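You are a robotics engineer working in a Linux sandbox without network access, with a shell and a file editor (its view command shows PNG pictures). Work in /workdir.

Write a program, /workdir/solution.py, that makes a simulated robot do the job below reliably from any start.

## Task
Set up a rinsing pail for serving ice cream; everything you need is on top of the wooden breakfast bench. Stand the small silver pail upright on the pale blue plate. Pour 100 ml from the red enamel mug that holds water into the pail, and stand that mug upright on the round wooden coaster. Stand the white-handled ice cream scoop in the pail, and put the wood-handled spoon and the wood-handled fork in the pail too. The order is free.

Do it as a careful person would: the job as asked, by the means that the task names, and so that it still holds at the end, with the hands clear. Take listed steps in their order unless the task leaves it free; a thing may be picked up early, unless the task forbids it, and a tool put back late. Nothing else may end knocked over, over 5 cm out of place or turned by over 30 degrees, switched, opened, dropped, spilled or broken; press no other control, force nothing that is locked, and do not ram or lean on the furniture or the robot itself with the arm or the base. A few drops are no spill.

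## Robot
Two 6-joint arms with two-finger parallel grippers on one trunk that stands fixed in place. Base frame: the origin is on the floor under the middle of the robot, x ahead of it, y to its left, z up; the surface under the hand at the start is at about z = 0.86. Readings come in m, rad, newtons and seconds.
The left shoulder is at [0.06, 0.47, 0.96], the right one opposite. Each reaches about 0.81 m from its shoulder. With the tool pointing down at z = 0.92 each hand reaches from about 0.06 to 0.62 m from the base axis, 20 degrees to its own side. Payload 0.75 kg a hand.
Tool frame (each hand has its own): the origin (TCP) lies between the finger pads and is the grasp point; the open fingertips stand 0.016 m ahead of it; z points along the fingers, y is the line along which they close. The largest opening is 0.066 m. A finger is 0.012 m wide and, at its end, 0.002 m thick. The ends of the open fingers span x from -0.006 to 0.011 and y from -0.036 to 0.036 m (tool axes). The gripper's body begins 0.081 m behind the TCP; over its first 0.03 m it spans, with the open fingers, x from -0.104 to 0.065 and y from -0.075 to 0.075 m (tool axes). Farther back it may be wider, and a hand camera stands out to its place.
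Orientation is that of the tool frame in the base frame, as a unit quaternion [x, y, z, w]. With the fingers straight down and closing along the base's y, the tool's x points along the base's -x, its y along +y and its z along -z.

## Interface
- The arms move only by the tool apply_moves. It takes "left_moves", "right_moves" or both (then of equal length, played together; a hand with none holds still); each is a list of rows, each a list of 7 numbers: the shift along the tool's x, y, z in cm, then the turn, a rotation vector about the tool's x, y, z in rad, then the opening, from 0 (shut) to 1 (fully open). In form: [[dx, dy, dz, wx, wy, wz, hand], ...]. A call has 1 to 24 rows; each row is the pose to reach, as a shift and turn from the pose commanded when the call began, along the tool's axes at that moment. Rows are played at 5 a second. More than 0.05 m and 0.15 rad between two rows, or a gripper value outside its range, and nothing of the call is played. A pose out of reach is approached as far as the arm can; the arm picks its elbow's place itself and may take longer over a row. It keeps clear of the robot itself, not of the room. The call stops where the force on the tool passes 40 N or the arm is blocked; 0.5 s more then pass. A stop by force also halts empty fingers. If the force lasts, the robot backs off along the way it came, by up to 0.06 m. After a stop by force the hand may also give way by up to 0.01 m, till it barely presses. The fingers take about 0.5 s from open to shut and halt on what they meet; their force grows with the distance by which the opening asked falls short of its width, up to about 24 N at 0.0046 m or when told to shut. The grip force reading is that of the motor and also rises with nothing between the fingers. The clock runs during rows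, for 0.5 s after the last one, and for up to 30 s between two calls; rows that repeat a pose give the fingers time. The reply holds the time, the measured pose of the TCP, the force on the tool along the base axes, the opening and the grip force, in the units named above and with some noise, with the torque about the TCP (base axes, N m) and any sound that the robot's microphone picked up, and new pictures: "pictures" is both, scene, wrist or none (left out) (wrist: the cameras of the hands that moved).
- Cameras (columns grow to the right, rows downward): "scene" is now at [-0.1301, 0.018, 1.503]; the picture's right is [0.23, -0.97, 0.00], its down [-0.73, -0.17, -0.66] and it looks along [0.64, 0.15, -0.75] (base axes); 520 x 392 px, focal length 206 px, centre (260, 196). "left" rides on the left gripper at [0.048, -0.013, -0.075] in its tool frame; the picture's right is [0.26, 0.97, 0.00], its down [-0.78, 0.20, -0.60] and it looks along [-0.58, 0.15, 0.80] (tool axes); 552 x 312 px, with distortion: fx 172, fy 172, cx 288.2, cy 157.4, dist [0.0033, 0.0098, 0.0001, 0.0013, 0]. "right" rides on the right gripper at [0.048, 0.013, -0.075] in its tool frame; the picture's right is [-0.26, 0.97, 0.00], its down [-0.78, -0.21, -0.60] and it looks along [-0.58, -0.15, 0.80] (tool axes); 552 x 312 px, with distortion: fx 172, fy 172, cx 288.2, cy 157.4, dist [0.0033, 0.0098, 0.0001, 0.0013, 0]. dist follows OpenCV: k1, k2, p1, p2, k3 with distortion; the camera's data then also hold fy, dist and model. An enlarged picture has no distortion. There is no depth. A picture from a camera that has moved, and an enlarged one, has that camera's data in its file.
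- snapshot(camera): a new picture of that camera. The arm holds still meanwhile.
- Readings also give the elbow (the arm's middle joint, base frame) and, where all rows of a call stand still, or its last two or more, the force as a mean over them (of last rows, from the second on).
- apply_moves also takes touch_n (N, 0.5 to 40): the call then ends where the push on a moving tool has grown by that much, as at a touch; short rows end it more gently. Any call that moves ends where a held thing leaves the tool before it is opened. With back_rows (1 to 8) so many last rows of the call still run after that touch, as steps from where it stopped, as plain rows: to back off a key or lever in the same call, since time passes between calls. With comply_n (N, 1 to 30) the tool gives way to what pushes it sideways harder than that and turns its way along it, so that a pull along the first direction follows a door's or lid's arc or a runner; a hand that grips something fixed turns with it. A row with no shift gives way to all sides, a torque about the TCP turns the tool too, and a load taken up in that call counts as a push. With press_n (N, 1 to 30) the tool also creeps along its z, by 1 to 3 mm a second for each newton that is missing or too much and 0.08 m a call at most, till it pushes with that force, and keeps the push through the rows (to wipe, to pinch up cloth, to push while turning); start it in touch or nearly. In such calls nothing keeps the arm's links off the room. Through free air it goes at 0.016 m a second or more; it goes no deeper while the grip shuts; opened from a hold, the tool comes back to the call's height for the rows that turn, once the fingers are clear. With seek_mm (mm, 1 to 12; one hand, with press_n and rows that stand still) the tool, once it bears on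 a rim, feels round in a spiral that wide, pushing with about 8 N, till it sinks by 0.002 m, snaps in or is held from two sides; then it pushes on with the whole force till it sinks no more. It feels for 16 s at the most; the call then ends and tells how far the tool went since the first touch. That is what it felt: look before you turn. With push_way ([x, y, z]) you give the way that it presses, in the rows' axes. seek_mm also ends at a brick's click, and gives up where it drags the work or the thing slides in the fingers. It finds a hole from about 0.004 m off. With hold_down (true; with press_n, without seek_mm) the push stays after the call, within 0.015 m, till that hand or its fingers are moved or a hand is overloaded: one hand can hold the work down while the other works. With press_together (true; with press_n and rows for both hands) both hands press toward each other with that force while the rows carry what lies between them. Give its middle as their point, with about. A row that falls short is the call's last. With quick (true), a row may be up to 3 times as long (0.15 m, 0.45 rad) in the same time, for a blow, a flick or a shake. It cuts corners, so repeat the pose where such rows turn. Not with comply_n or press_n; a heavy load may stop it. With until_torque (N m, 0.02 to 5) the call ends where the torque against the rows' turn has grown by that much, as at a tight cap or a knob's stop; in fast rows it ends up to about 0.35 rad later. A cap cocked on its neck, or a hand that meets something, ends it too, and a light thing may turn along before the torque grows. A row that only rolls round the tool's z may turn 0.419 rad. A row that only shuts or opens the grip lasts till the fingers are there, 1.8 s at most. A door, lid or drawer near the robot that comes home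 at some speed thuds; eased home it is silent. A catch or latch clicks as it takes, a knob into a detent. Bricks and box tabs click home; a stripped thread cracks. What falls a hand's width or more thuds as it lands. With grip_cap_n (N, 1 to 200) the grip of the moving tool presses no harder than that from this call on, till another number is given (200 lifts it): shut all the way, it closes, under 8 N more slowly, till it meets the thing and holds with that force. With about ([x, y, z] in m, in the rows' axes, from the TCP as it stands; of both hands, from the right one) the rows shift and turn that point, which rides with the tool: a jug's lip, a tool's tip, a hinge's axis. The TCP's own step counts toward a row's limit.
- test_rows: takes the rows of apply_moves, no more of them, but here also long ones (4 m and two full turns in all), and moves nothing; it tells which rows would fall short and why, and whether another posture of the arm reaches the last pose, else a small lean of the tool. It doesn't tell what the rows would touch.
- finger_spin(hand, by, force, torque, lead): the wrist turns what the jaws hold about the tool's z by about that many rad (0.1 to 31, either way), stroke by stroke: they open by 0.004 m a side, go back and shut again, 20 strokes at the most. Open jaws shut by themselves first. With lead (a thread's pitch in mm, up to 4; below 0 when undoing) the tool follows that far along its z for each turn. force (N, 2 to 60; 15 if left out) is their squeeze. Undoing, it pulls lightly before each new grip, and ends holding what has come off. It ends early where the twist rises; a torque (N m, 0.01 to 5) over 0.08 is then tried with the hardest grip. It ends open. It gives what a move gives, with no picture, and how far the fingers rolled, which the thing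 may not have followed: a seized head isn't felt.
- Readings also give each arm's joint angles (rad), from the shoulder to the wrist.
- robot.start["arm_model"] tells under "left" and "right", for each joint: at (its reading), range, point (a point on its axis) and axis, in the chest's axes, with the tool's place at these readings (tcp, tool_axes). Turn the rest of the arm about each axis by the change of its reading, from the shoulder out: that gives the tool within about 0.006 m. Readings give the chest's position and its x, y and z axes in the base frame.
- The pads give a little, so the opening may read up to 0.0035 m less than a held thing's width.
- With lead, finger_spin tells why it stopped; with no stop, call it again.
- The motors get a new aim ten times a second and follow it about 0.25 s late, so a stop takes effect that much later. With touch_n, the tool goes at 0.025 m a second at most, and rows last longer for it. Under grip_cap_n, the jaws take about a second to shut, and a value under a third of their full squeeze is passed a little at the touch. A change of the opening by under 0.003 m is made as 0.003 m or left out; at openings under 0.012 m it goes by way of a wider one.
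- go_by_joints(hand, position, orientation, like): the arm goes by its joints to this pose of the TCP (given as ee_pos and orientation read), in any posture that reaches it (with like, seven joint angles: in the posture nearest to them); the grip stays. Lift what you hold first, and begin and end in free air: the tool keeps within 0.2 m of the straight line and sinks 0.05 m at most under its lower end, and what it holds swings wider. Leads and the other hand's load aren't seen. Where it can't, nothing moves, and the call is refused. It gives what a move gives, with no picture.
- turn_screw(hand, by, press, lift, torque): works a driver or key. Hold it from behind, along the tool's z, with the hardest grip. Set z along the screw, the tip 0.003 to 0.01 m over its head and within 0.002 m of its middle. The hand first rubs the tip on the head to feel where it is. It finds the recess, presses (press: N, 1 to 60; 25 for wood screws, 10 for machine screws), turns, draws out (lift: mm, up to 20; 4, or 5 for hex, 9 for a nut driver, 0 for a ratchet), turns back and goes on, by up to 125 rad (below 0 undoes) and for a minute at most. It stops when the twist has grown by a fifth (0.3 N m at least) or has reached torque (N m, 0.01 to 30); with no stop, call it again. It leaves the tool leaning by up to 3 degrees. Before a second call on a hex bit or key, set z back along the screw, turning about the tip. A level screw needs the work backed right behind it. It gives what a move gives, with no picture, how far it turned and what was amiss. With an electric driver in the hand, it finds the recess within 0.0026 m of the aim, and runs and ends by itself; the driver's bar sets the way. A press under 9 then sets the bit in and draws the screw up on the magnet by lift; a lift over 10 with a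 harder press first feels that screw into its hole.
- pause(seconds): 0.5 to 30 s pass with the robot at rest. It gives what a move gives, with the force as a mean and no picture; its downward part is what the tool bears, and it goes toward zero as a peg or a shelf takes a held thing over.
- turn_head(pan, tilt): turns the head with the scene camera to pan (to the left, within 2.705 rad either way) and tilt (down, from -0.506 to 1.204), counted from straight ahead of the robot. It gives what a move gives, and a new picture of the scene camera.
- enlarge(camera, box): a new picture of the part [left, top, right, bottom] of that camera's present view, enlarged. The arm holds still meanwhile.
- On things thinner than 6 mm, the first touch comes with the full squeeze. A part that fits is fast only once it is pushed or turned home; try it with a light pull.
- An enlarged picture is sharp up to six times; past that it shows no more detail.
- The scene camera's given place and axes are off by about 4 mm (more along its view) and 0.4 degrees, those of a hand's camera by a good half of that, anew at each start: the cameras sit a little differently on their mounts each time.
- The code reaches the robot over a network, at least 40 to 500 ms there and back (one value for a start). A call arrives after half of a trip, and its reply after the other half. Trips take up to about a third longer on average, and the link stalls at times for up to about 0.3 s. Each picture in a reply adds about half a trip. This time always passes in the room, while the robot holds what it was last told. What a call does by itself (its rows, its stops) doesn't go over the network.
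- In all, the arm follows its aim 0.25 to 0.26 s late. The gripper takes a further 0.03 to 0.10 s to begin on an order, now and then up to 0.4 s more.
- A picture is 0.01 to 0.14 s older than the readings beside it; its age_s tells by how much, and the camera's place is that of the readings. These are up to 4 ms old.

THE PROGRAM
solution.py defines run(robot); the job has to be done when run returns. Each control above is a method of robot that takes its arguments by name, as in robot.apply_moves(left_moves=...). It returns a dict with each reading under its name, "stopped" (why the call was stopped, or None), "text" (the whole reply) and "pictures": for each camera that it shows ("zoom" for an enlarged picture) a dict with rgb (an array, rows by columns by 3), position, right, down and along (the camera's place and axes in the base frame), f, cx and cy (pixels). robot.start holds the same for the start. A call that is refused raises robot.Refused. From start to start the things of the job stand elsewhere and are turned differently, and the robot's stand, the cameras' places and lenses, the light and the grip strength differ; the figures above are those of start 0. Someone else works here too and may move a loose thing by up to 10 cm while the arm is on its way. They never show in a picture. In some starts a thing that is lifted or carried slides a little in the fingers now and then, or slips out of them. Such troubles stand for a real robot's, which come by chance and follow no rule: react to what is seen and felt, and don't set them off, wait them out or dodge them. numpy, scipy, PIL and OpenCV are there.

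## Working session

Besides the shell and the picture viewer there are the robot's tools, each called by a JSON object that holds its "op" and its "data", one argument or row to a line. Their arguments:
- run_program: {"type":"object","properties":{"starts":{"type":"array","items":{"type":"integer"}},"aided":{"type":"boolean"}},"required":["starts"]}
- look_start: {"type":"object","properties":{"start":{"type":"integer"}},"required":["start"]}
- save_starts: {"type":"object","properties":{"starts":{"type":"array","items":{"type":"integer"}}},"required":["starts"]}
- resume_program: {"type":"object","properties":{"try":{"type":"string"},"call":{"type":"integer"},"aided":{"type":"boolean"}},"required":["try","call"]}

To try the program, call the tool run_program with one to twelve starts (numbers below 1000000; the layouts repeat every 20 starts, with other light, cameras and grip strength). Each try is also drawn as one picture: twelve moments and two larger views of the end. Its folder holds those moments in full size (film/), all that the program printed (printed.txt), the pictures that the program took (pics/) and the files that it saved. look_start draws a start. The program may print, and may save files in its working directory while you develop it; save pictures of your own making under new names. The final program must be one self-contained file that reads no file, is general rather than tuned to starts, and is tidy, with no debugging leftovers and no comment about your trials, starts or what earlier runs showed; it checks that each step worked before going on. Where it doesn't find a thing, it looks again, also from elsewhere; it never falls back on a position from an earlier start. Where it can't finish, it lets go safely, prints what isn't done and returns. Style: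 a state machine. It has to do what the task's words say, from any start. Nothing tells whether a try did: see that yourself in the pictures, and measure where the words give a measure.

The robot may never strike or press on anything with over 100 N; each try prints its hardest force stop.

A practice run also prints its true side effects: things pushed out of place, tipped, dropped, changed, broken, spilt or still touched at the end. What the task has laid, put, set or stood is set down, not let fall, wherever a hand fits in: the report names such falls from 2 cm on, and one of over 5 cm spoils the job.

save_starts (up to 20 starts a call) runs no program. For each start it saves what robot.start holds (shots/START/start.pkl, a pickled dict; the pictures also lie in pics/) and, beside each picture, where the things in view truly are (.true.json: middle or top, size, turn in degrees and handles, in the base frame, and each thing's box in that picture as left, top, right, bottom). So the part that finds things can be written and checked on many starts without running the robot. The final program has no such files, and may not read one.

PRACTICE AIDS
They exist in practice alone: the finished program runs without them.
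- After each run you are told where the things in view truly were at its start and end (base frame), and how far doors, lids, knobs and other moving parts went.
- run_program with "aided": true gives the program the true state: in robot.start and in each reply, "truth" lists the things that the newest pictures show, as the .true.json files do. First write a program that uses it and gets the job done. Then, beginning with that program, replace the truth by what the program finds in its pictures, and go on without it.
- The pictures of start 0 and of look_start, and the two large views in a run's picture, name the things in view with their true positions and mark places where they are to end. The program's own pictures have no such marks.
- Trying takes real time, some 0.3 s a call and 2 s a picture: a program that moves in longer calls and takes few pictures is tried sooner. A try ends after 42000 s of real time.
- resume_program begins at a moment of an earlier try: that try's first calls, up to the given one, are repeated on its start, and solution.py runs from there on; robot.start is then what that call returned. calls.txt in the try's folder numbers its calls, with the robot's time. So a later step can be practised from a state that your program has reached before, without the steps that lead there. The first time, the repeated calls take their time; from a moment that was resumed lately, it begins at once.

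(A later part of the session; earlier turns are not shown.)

View /tmp/a.png

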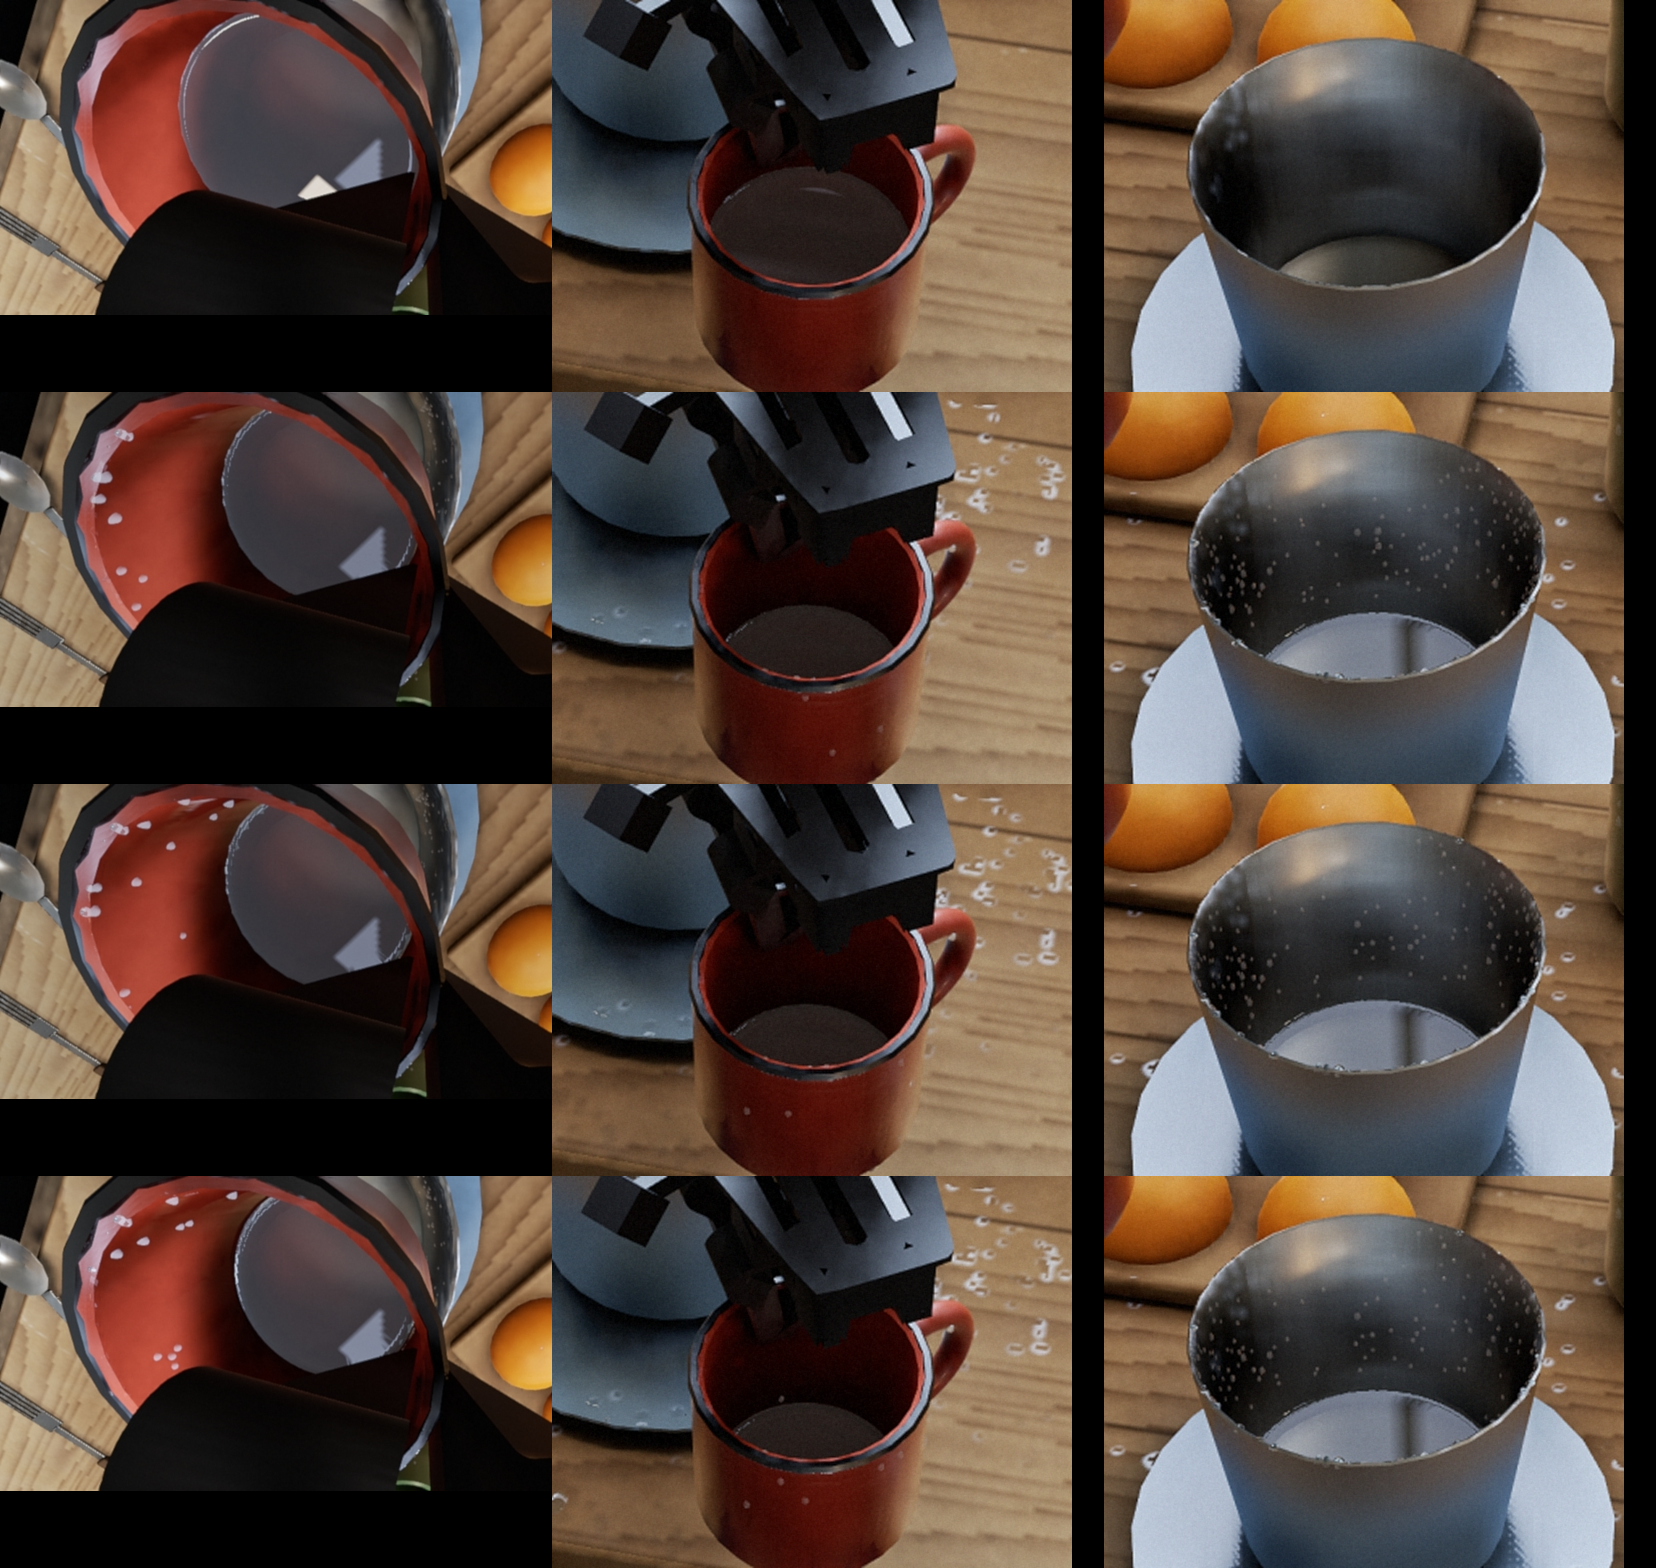

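```bash
cd /workdir && ls -la . src exp dev && wc -l src/*.py
```

```text
.:
total 108
drwxr-xr-x 10 agent agent  4096 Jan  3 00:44 .
drwxr-xr-x 22 root  root   4096 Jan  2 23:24 ..
drwxr-xr-x  2 agent agent  4096 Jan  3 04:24 __pycache__
drwxr-xr-x  2 agent agent  4096 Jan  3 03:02 dev
drwxr-xr-x  2 agent agent  4096 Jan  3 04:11 exp
drwxr-xr-x  2 agent agent  4096 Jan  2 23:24 pics
drwxr-xr-x 21 agent agent  4096 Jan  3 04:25 runs
drwxr-xr-x 22 agent agent  4096 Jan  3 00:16 shots
-rw-r--r--  1 agent agent 61816 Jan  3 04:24 solution.py
drwxr-xr-x  2 agent agent  4096 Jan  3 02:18 src
drwxr-xr-x  3 agent agent  4096 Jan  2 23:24 start0

dev:
total 2072
drwxr-xr-x  2 agent agent    4096 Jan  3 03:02 .
drwxr-xr-x 10 agent agent    4096 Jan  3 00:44 ..
-rw-r--r--  1 agent agent    1346 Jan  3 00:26 L.py
-rw-r--r--  1 agent agent    3419 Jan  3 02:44 S.py
-rw-r--r--  1 agent agent 2048127 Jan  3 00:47 cal.pkl
-rw-r--r--  1 agent agent     778 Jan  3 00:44 cal1.py
-rw-r--r--  1 agent agent    2043 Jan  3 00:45 cal2.py
-rw-r--r--  1 agent agent    2219 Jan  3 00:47 cal3.py
-rw-r--r--  1 agent agent    1948 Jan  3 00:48 cal4.py
-rw-r--r--  1 agent agent     938 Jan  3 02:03 fric.py
-rw-r--r--  1 agent agent    1080 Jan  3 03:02 inject.py
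-rw-r--r--  1 agent agent     509 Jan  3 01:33 lay.py
-rwxr-xr-x  1 agent agent     123 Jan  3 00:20 mk.sh
-rw-r--r--  1 agent agent    3937 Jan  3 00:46 reg.py
-rw-r--r--  1 agent agent     113 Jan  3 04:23 showp.py
-rw-r--r--  1 agent agent    1036 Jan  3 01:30 tfind.py
-rw-r--r--  1 agent agent     835 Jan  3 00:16 tools_show.py
-rw-r--r--  1 agent agent     784 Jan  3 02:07 tut.py

exp:
total 52
drwxr-xr-x  2 agent agent 4096 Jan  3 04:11 .
drwxr-xr-x 10 agent agent 4096 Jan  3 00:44 ..
-rw-r--r--  1 agent agent  819 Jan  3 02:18 aid.py
-rw-r--r--  1 agent agent  955 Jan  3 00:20 common.py
-rw-r--r--  1 agent agent 1896 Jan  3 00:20 e1.py
-rw-r--r--  1 agent agent 1385 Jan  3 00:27 e2.py
-rw-r--r--  1 agent agent  260 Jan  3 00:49 e3.py
-rw-r--r--  1 agent agent 5013 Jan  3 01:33 e4.py
-rw-r--r--  1 agent agent 2990 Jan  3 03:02 inj.py
-rw-r--r--  1 agent agent 1129 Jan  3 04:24 p1.py
-rw-r--r--  1 agent agent  541 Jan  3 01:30 setup.py
-rw-r--r--  1 agent agent 3215 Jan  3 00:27 simple.py

src:
total 80
drwxr-xr-x  2 agent agent  4096 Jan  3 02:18 .
drwxr-xr-x 10 agent agent  4096 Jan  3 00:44 ..
-rw-r--r--  1 agent agent  4930 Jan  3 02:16 a_head.py
-rw-r--r--  1 agent agent  3829 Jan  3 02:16 b_view.py
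-rw-r--r--  1 agent agent  6266 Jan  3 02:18 c_arm.py
-rw-r--r--  1 agent agent  7795 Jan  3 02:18 d_eyes.py
-rw-r--r--  1 agent agent  4698 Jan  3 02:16 e_find.py
-rw-r--r--  1 agent agent 13401 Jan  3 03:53 f_things.py
-rw-r--r--  1 agent agent  7498 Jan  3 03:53 g_plan.py
-rw-r--r--  1 agent agent  8325 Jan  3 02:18 h_job.py
  150 src/a_head.py
   88 src/b_view.py
  131 src/c_arm.py
  157 src/d_eyes.py
   96 src/e_find.py
  243 src/f_things.py
  156 src/g_plan.py
  194 src/h_job.py
 1215 total
```

```bash
cd /workdir && cat src/a_head.py src/b_view.py src/c_arm.py src/d_eyes.py
```

```text
"""Sets up a rinsing pail: pail on the plate, 100 ml into it, mug on the coaster, utensils into the pail."""

import collections
import copy
import functools
import itertools
import math

import cv2
import numpy as np
from scipy.optimize import least_squares
from scipy.spatial import cKDTree
from scipy.spatial.transform import Rotation

BENCH_Z = 0.86
WANTED_ML = 100.0
FINGERTIP = 0.016
UP = np.array([0.0, 0.0, 1.0])
LEVEL = np.array([1.0, 1.0, 0.0])


# ---------------------------------------------------------------- geometry

def unit(v):
    return v / np.linalg.norm(v, axis=-1, keepdims=True)


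def rot(vector):
    return Rotation.from_rotvec(vector).as_matrix()


def rotvec(matrix):
    return Rotation.from_matrix(matrix).as_rotvec()


def rot_x(angle):
    return rot(np.multiply.outer(angle, [1.0, 0.0, 0.0]))


def rot_y(angle):
    return rot(np.multiply.outer(angle, [0.0, 1.0, 0.0]))


def rot_z(angle):
    return rot(np.multiply.outer(angle, UP))


def heading(angle):
    return rot_z(angle)[..., 0]


def bearing(v):
    return np.arctan2(v[..., 1], v[..., 0])


def apart(a, b):
    """The level distance between two points."""
    return np.linalg.norm((a - b) * LEVEL, axis=-1)


def all_round(count):
    return np.linspace(0, 2 * math.pi, count, endpoint=False)


def ring(radius, count=48, z=0.0):
    return radius * heading(all_round(count)) + z * UP


def combinations(*choices):
    return np.array(list(itertools.product(*choices)))


class Pose:
    """A rigid transform, or a batch of them: position p and rotation matrix R."""

    def __init__(self, p=(0.0, 0.0, 0.0), R=np.eye(3)):
        p, R = np.asarray(p, float), np.asarray(R, float)
        self.p, self.R = p + 0 * R[..., 0], R + 0 * p[..., None]

    def __matmul__(self, other):
        return Pose(self.p + (self.R @ other.p[..., None])[..., 0], self.R @ other.R)

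    def __getitem__(self, index):
        return Pose(self.p[index], self.R[index])

    def inverse(self):
        return Pose(R=self.R.swapaxes(-1, -2)) @ Pose(-self.p)

    def map(self, points):
        return np.asarray(points) @ self.R.swapaxes(-1, -2) + (self.p[:, None] if self.p.ndim > 1 else self.p)

    def shifted(self, by):
        return Pose(self.p + by, self.R)

    def backed(self, distance):
        return self @ Pose(-distance * UP)

    def turned(self, R, about):
        return Pose(about, R) @ self.shifted(-about)

    def toward(self, other, share):
        turn = rotvec(self.R.T @ other.R)
        return Pose(self.p + np.multiply.outer(share, other.p - self.p), self.R @ rot(np.multiply.outer(share, turn)))

    def gap(self, other):
        """The distance and the angle to another pose."""
        turn = rotvec(self.R.swapaxes(-1, -2) @ other.R)
        return np.linalg.norm([other.p - self.p, turn], axis=-1).T


class Chain:
    """Closed-form kinematics of one six-joint arm, for one posture or a batch."""

    UPPER, FORE, HAND, CRANK = 0.3058, 0.300, 0.200, 0.196
    LOW = np.array([-3.054, -1.815, 0.035, -3.054, -1.833, -3.054])
    HIGH = np.array([3.054, 1.222, 3.107, 3.054, 2.199, 3.054])

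    def __init__(self, side, mount_error=np.zeros(6)):
        s = -1.0 if side == "left" else 1.0
        self.shoulder = np.array([0.06, -0.47 * s, 0.96]) + mount_error[:3]
        self.mount = rot(mount_error[3:])
        self.mirror = np.array([s, 1, 1, s, 1, s])

    def forward(self, joints):
        q = (joints * self.mirror).T
        waist = self.mount @ rot_z(q[0])
        upper, fore = waist @ rot_y(q[1] + self.CRANK), waist @ rot_y(q[1] + q[2])
        R = fore @ rot_z(q[3]) @ rot_y(q[4]) @ rot_z(q[5])
        return Pose(self.shoulder + (self.UPPER * upper + self.FORE * fore + self.HAND * R)[..., 2], R)

    def inverse(self, pose):
        """The joints for a pose; a pose that is too far gives the stretched arm."""
        w = (pose.backed(self.HAND).p - self.shoulder) @ self.mount
        cosine = ((w ** 2).sum(-1) - self.UPPER ** 2 - self.FORE ** 2) / (2 * self.UPPER * self.FORE)
        bend = np.arccos(np.clip(cosine, -1, 1))
        upper = np.arccos(unit(w)[..., 2]) - np.arctan2(self.FORE * np.sin(bend), self.UPPER + self.FORE * np.cos(bend))
        M = (self.mount @ rot_z(bearing(w)) @ rot_y(upper + bend)).swapaxes(-1, -2) @ pose.R
        q = [bearing(w), upper - self.CRANK, bend + self.CRANK, bearing(M[..., 2]),
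             np.arccos(np.clip(M[..., 2, 2], -1, 1)), np.arctan2(M[..., 2, 1], -M[..., 2, 0])]
        return np.array(q).T * self.mirror

    def room(self, joints):
        """How far, in rad, a posture is from joint ends, stretched arm, straight wrist and hand on forearm."""
        q = joints.T
        return np.min([np.minimum(joints - self.LOW, self.HIGH - joints).min(-1) - 0.03, q[2] - self.CRANK - 0.15,
                       q[4] - 0.15, np.maximum(1.65 - q[4], 2.4 - np.abs(q[5]))], 0)


class Setback(Exception):
    """A step did not go as planned."""


class View:
    """One picture with its camera model."""

    def __init__(self, picture):
        self.rgb = np.ascontiguousarray(picture["rgb"], np.uint8)
        u, _, vt = np.linalg.svd(np.array([picture["right"], picture["down"], picture["along"]], float).T)
        self.pose = self.given = Pose(picture["position"], u @ vt)
        self.f = float(picture["f"])
        self.centre = np.array([picture["cx"], picture["cy"]], float) - 0.5
        self.size = np.array(self.rgb.shape[1::-1])
        if picture.get("dist") is not None:
            K = np.array([[self.f, 0, self.centre[0]], [0, self.f, self.centre[1]], [0, 0, 1]])
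            self.rgb = cv2.undistort(self.rgb, K, np.asarray(picture["dist"], float))

    def project(self, points):
        c = (np.asarray(points) - self.pose.p) @ self.pose.R
        return self.centre + self.f * c[..., :2] / np.maximum(c[..., 2:], 1e-4)

    def rays(self, pixels):
        xy = (np.asarray(pixels, float) - self.centre) / self.f
        return np.concatenate([xy, np.ones(xy.shape[:-1] + (1,))], -1) @ self.pose.R.T

    def at_height(self, pixels, z):
        d = self.rays(pixels)
        return self.pose.p + d * (z - self.pose.p[2]) / d[..., 2:]

    def shows(self, pixels, margin=1):
        return np.all((pixels >= margin) & (pixels <= self.size - 1 - margin), -1)

    def sample(self, pixels, image=None, border=cv2.BORDER_REPLICATE):
        uv = np.clip(pixels, -1e4, 1e4).astype(np.float32)
        return cv2.remap(self.rgb if image is None else image, uv, None, cv2.INTER_LINEAR, borderMode=border)


def stitch(views):
    """Joins enlarged pictures taken from one camera pose; the middle of each counts most."""
    whole = copy.copy(views[0])
    corners = np.concatenate([whole.f / view.f * ([(0, 0), view.size] - view.centre) for view in views])
    whole.centre, whole.size = -corners.min(0), np.ptp(corners, axis=0).astype(int)
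    offsets = np.stack(np.meshgrid(*map(np.arange, whole.size)), -1) - whole.centre
    total, weights = 0.0, 1e-6
    for view in views:
        pixels = view.centre + offsets * view.f / whole.f
        weight = np.maximum(np.minimum(pixels, view.size - 1 - pixels).min(-1, keepdims=True), 0)
        total, weights = total + weight * view.sample(pixels), weights + weight
    whole.rgb = np.rint(total / weights).astype(np.uint8)
    return whole


class Grid:
    """A level raster over the bench; rows run along x and columns along y."""

    def __init__(self, x0, x1, y0, y1, step):
        self.origin, self.step = np.array([x0, y0]), step
        self.shape = (int(round((x1 - x0) / step)), int(round((y1 - y0) / step)))

    def place(self, row, column, z):
        row, column = np.broadcast_arrays(row, column)
        return np.stack([self.origin[0] + row * self.step, self.origin[1] + column * self.step,
                         np.full(row.shape, z)], -1)

    def cell(self, point):
        return (np.asarray(point)[..., :2] - self.origin) / self.step

    def points(self, z):
        return self.place(np.arange(self.shape[0])[:, None], np.arange(self.shape[1])[None], z)

    def plan(self, view, z):
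        """The picture as seen from straight above at height z, and where it is valid."""
        pixels = view.project(self.points(z))
        return view.sample(pixels), view.shows(pixels)


def blur(image, sigma):
    return cv2.GaussianBlur(image.astype(np.float32), (0, 0), sigma)


def disc(radius):
    return cv2.getStructuringElement(cv2.MORPH_ELLIPSE, (2 * radius + 1,) * 2)


def silhouette(view, cloud):
    """Marks the pixels covered by a thing that is given as points on its surface."""
    mask = np.zeros(view.rgb.shape[:2], np.float32)
    cv2.fillConvexPoly(mask, cv2.convexHull(np.clip(view.project(cloud), -1e4, 1e4).astype(np.int32)), 1)
    return cv2.dilate(mask, disc(3))


# ---------------------------------------------------------------- moving

class Arm:
    """Moves one arm in true coordinates, making up for its joints' offsets and friction."""

    PARK = np.array([-1.35, -0.17, 1.28, 0.0, 2.03, 0.0])
    MAX_GAP = 0.066

    def __init__(self, robot, side):
        self.robot, self.side = robot, side
        self.chain = self.nominal = Chain(side)
        self.offsets, self.lead, self.trim = np.zeros((3, 6))
        self.loaded = False
        self.read(robot.start)
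        self.command = self.nominal.forward(self.reading)
        self.opening = min(1.0, self.gap / self.MAX_GAP)

    @property
    def joints(self):
        return self.reading + self.offsets

    @property
    def pose(self):
        return self.chain.forward(self.joints)

    def read(self, reply):
        self.reading = np.delete(np.array(reply[self.side + "_joint angles"], float), 2)
        self.gap = reply[self.side + "_finger_gap"]

    def wait(self, seconds):
        self.read(self.robot.pause(seconds=seconds))

    def solve(self, pose):
        joints = self.chain.inverse(pose)
        if self.chain.room(joints).min() < -0.02:
            raise Setback("a pose is out of the %s arm's reach" % self.side)
        return joints

    def jump(self, joints):
        """Lets the robot go to a posture by itself, which also fixes the commanded pose anew."""
        target = self.nominal.forward(joints - self.offsets)
        reply = self.robot.go_by_joints(
            hand=self.side, position=target.p.tolist(), like=np.insert(joints, 2, 0.0).tolist(),
            orientation=Rotation.from_matrix(target.R).as_quat().tolist())
        self.read(reply)
        self.lead, self.trim = np.zeros((2, 6))
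        self.command = self.nominal.forward(self.reading) if reply["stopped"] else target
        if reply["stopped"]:
            raise Setback(reply["stopped"])

    def play(self, poses, **options):
        """Plays one call of commanded poses. True if it ended at an expected touch."""
        steps = [self.command.inverse() @ pose for pose in poses]
        rows = [np.r_[100 * step.p, rotvec(step.R), self.opening].tolist() for step in steps]
        reply = self.robot.apply_moves(**{self.side + "_moves": rows}, **options)
        self.read(reply)
        if not reply["stopped"] and "as far as the arm can" not in reply["text"]:
            self.command = poses[-1]
            return False
        measured = self.nominal.forward(self.reading)
        if "on the row's line" in reply["text"]:
            way = [a.toward(b, t) for a, b in zip([self.command] + poses, poses) for t in np.linspace(0, 1, 9)]
            self.command = min(way, key=lambda pose: pose.gap(measured) @ (1.0, 0.1))
        else:
            self.command = measured
        if "as much as was asked" in reply["text"]:
            return True
        raise Setback(reply["stopped"] or "the %s arm fell short" % self.side)

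    def lead_limits(self, joints):
        """How far past its aim each joint has to be sent when it turns down, and when it turns up."""
        reach = Chain.UPPER * math.sin(joints[1] + Chain.CRANK) + Chain.FORE * math.sin(joints[1] + joints[2])
        sag = self.loaded * np.array([0, 0.01, 0.004, 0, 0, 0])
        return ([-0.004, -0.005 - 0.08 * reach, -0.017, -0.005, -0.004, -0.004] - sag,
                [0.003, -0.002, 0.0, 0.004, 0.007, 0.004] - sag / 2)

    def follow(self, curve, speed=0.15, turn=0.5, **options):
        """Follows curve(t), true joints for t from 0 to 1, easing in and out. True at a touch."""
        times = np.linspace(0, 1, 61)
        poses = self.chain.forward(curve(times))
        rows = np.r_[0, np.cumsum(5 * (poses[:-1].gap(poses[1:]) / (speed, turn)).max(1) + 1e-6)]
        calls = math.ceil(rows[-1] / 21)
        count = math.ceil(rows[-1] / calls) + 2
        pace = np.minimum(np.minimum(np.arange(1, count + 1), np.arange(count, 0, -1)), 3)
        for call in range(calls):
            path = curve(np.interp((call + np.r_[0, np.cumsum(pace)] / pace.sum()) / calls * rows[-1], rows, times))
            commands = []
            for joints, step in zip(path[1:], np.diff(path, axis=0)):
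                self.lead = np.clip(self.lead + np.clip(12 * step, -0.02, 0.02), *self.lead_limits(joints))
                self.trim = self.trim * math.exp(-np.abs(step).max() / 0.2)
                commands.append(self.nominal.forward(joints - self.offsets + self.lead + self.trim))
            if self.play(commands, **options):
                return True
        return False

    def line(self, target, hold=Pose(), **options):
        """Goes to a pose so that the tool, or what it holds, moves straight."""
        start = self.pose @ hold
        return self.follow(lambda t: self.solve(start.toward(target @ hold, t) @ hold.inverse()), **options)

    def swing(self, joints, arch=0.0, **options):
        return self.follow(functools.partial(arched, self.joints, joints, arch), **options)

    def settle(self, target, within=0.003):
        """Works off what the soft joints have left of the way to a pose in free air."""
        for attempt in range(3):
            if np.all(self.pose.gap(target) < (within, 8 * within)):
                return
            self.trim = np.clip(self.trim + 0.4 * attempt * (self.solve(target) - self.joints), -0.03, 0.03)
            self.line(target)

    def land(self, target, beyond):
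        """Sinks in small steps to a pose and past it, till something bears the tool. True if so."""
        for height in np.arange(self.pose.p[2] - target.p[2] - 0.003, -beyond, -0.003):
            self.line(target.shifted(height * UP), speed=0.03)
            above = self.pose.p[2] - target.p[2]
            if above - height > 0.005:
                self.play([self.command.shifted((above - height - 0.002) * UP)])
                return True
        return False

    def grip(self, gap, rows=2, **options):
        self.opening = min(1.0, gap / self.MAX_GAP)
        self.play([self.command] * rows, **options)


def arched(start, end, arch, t):
    """Postures between two others, with the shoulder raised by up to arch rad on the way."""
    return start + np.outer(t, end - start) - np.outer(np.sin(math.pi * t), [0, arch, 0, 0, 0, 0])


def wood_grain(rgb, valid):
    """The bench's grain with even contrast, and where there is wood to show it."""
    red, green, blue = np.moveaxis(blur(rgb, 1.0), -1, 0)
    wood = valid & (red > 70) & (red > 1.15 * blue) & (green > blue) & (green > 0.5 * red)
    wood = cv2.erode(wood.astype(np.uint8), disc(3)).astype(np.float32)
    shade = np.log(rgb[..., 1:].mean(-1) + 10) * wood
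    fine, coarse = (blur(shade, s) / (blur(wood, s) + 1e-4) for s in (1.0, 3.5))
    detail = (fine - coarse) * wood
    return (detail / np.sqrt(blur(detail ** 2, 6) + 0.004 ** 2)).astype(np.float32), wood


def match_patches(reference, grain, wood, reach, half=18):
    """Cells of one grain picture and the cells of the reference that look the same."""
    pairs, edge = [], half + reach
    for r in range(edge, grain.shape[0] - edge, 14):
        for c in range(edge, grain.shape[1] - edge, 14):
            patch = np.s_[r - half:r + half + 1, c - half:c + half + 1]
            if wood[patch].mean() < 0.75:
                continue
            s = cv2.matchTemplate(reference[r - edge:r + edge + 1, c - edge:c + edge + 1], grain[patch], cv2.TM_CCORR)
            i, j = np.unravel_index(s.argmax(), s.shape)
            if s[i, j] > 0.3 * grain[patch].size and 0 < i < 2 * reach and 0 < j < 2 * reach:
                pairs.append((r, c, r + i - reach + vertex(*s[i - 1:i + 2, j]),
                              c + j - reach + vertex(*s[i, j - 1:j + 2])))
    return np.array(pairs).reshape(-1, 4).T


def vertex(before, peak, after):
    """Where the parabola through three evenly spaced values has its top."""
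    return 0.5 * (after - before) / np.maximum(2 * peak - before - after, 1e-9)


def on_bench(camera, rays):
    d = rays @ camera.R.T
    return (camera.p + d * (BENCH_Z - camera.p[2]) / d[:, 2:])[:, :2]


def nudge(pose, error):
    return pose @ Pose(error[:3], rot(error[3:]))


class Eyes:
    """Takes pictures, and calibrates cameras and joints by the wood grain that all cameras see."""

    HEAD = (0.2, 0.9)
    POSTURES = np.array([[-0.15, -0.05, 1.55, -0.45, 1.95, -1.25], [0.95, -0.8, 2.35, -0.9, 1.35, -1.0],
                         [1.0, 0.35, 1.15, -0.75, 1.95, -1.95], [0.7, 0.1, 1.6, 0.95, 0.9, 1.3],
                         [-0.15, -0.05, 1.5, 0.15, 2.0, 0.85]])
    SCENE_SPREAD = [0.004, 0.004, 0.01, 0.005, 0.005, 0.005]
    JOINT_SPREAD = [0.012, 0.005, 0.008, 0.035, 0.022, 0.045]
    HAND_SPREAD = [0.002, 0.002, 0.003, 0.003, 0.003, 0.003]
    MOUNT_SPREAD = [0.002, 0.002, 0.001, 0.005, 0.005, 0.001]
    SPREAD = np.array(SCENE_SPREAD + 2 * (JOINT_SPREAD + HAND_SPREAD + MOUNT_SPREAD))
    PART = {"left": slice(6, 24), "right": slice(24, 42)}

    def __init__(self, robot, arms):
        self.robot, self.arms = robot, arms
        self.errors = np.zeros(len(self.SPREAD))
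        self.ties, self.bench, self.frame = [], None, None
        self.random = np.random.default_rng(0)

    def scene_view(self, picture):
        view = View(picture)
        view.pose = nudge(view.given, self.errors[:6])
        return view

    def hand_camera(self, arm, reading, given, errors):
        offsets, camera, mount = errors[self.PART[arm.side]].reshape(3, 6)
        tool = Chain(arm.side, mount).forward(reading + offsets)
        return nudge(tool @ arm.nominal.forward(reading).inverse() @ given, camera)

    def enlarged(self, camera, frame, point, focal):
        half = frame.size / 2 * frame.f / focal
        middle = np.clip(frame.project(point), half, frame.size - half)
        return self.robot.enlarge(camera=camera, box=np.r_[middle - half, middle + half].tolist())["pictures"]["zoom"]

    def hand_view(self, arm, point=None, focal=None):
        """A picture of a hand's camera; enlarged to that focal length round a point if one is given."""
        arm.wait(0.5)
        view = View(self.robot.snapshot(camera=arm.side)["pictures"][arm.side])
        view.pose = self.hand_camera(arm, arm.reading, view.given, self.errors)
        if focal:
            view = View(self.enlarged(arm.side, view, point, focal))
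            view.pose = self.hand_camera(arm, arm.reading, view.given, self.errors)
        return view

    def turn_head(self, pan, tilt):
        self.frame = self.scene_view(self.robot.turn_head(pan=pan, tilt=tilt)["pictures"]["scene"])

    def close_up(self, point, focal):
        """A picture of the scene camera, enlarged to that focal length round a point."""
        return self.scene_view(self.enlarged("scene", self.frame, point, focal))

    def survey(self):
        """One wide, sharp picture of the bench as far as the arms reach."""
        return stitch([self.close_up([0.385, y, BENCH_Z], 760) for y in (0.6, 0.22, -0.1, -0.4)])

    def tie_points(self, view, tcp):
        """Rays of a hand picture and the places on the surveyed bench that they show."""
        ahead = view.at_height(view.project(tcp), BENCH_Z) - tcp
        x, y = tcp[:2] + 0.7 * np.clip(ahead[:2], -0.1, 0.1)
        grid = Grid(x - 0.17, x + 0.17, y - 0.2, y + 0.2, 0.001)
        reference = wood_grain(*grid.plan(self.bench, BENCH_Z))[0]
        first, error, spread = view.pose, np.zeros(6), np.repeat([0.012, 0.06], 3)

        def moved(e):
            return first.turned(rot(e[3:]), tcp).shifted(e[:3])

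        def miss(e):
            return (on_bench(moved(e), rays) - places[:, :2]) / (0.0006, 0.0012)

        for reach in (36, 8, 3):
            r, c, true_r, true_c = match_patches(reference, *wood_grain(*grid.plan(view, BENCH_Z)), reach)
            if len(r) < 25:
                return None
            rays = (grid.place(r, c, BENCH_Z) - view.pose.p) @ view.pose.R
            places = grid.place(true_r, true_c, BENCH_Z)
            if not error.any():
                now = miss(error)
                slope = np.stack([(miss(1e-5 * e) - now) / 1e-5 for e in np.eye(6)], -1)
                guesses = []
                for trio in self.random.integers(len(r), size=(400, 3)):
                    J = slope[trio].reshape(-1, 6)
                    guesses.append(-np.linalg.solve(J.T @ J + np.diag(4 / spread ** 2), J.T @ now[trio].ravel()))
                error = max(guesses, key=lambda e: np.exp(-(miss(e) ** 2).sum(1) / 18).sum())
            error = least_squares(lambda e: np.r_[miss(e).ravel(), e / spread], error, loss="cauchy",
                                  f_scale=1.5, x_scale=spread).x
            view.pose = moved(error)
        good = np.flatnonzero(np.linalg.norm(miss(error), axis=1) < 2)
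        if len(good) < max(35, 0.85 * len(rays)):
            return None
        good = self.random.permutation(good)[:40]
        return rays[good], places[good]

    def calibrate(self, arm):
        """Adds what a hand's camera sees now to the calibration. False if it saw too little wood."""
        view = self.hand_view(arm)
        points = self.tie_points(view, arm.pose.p)
        if points is None:
            return False
        scene = self.bench
        self.ties.append((arm, arm.reading, view.given, points[0], scene.given, (points[1] - scene.pose.p) @ scene.pose.R))

        def misses(errors):
            parts = [on_bench(self.hand_camera(a, reading, hand, errors), hand_rays)
                     - on_bench(nudge(head, errors[:6]), head_rays)
                     for a, reading, hand, hand_rays, head, head_rays in self.ties]
            return np.r_[np.concatenate(parts).ravel() / 0.0012, errors / self.SPREAD]

        self.errors = least_squares(misses, self.errors, x_scale=self.SPREAD, loss="soft_l1", f_scale=3, max_nfev=12).x
        for each in self.arms:
            each.offsets, _, mount = self.errors[self.PART[each.side]].reshape(3, 6)
            each.chain = Chain(each.side, mount)
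        scene.pose = nudge(scene.given, self.errors[:6])
        return True
```

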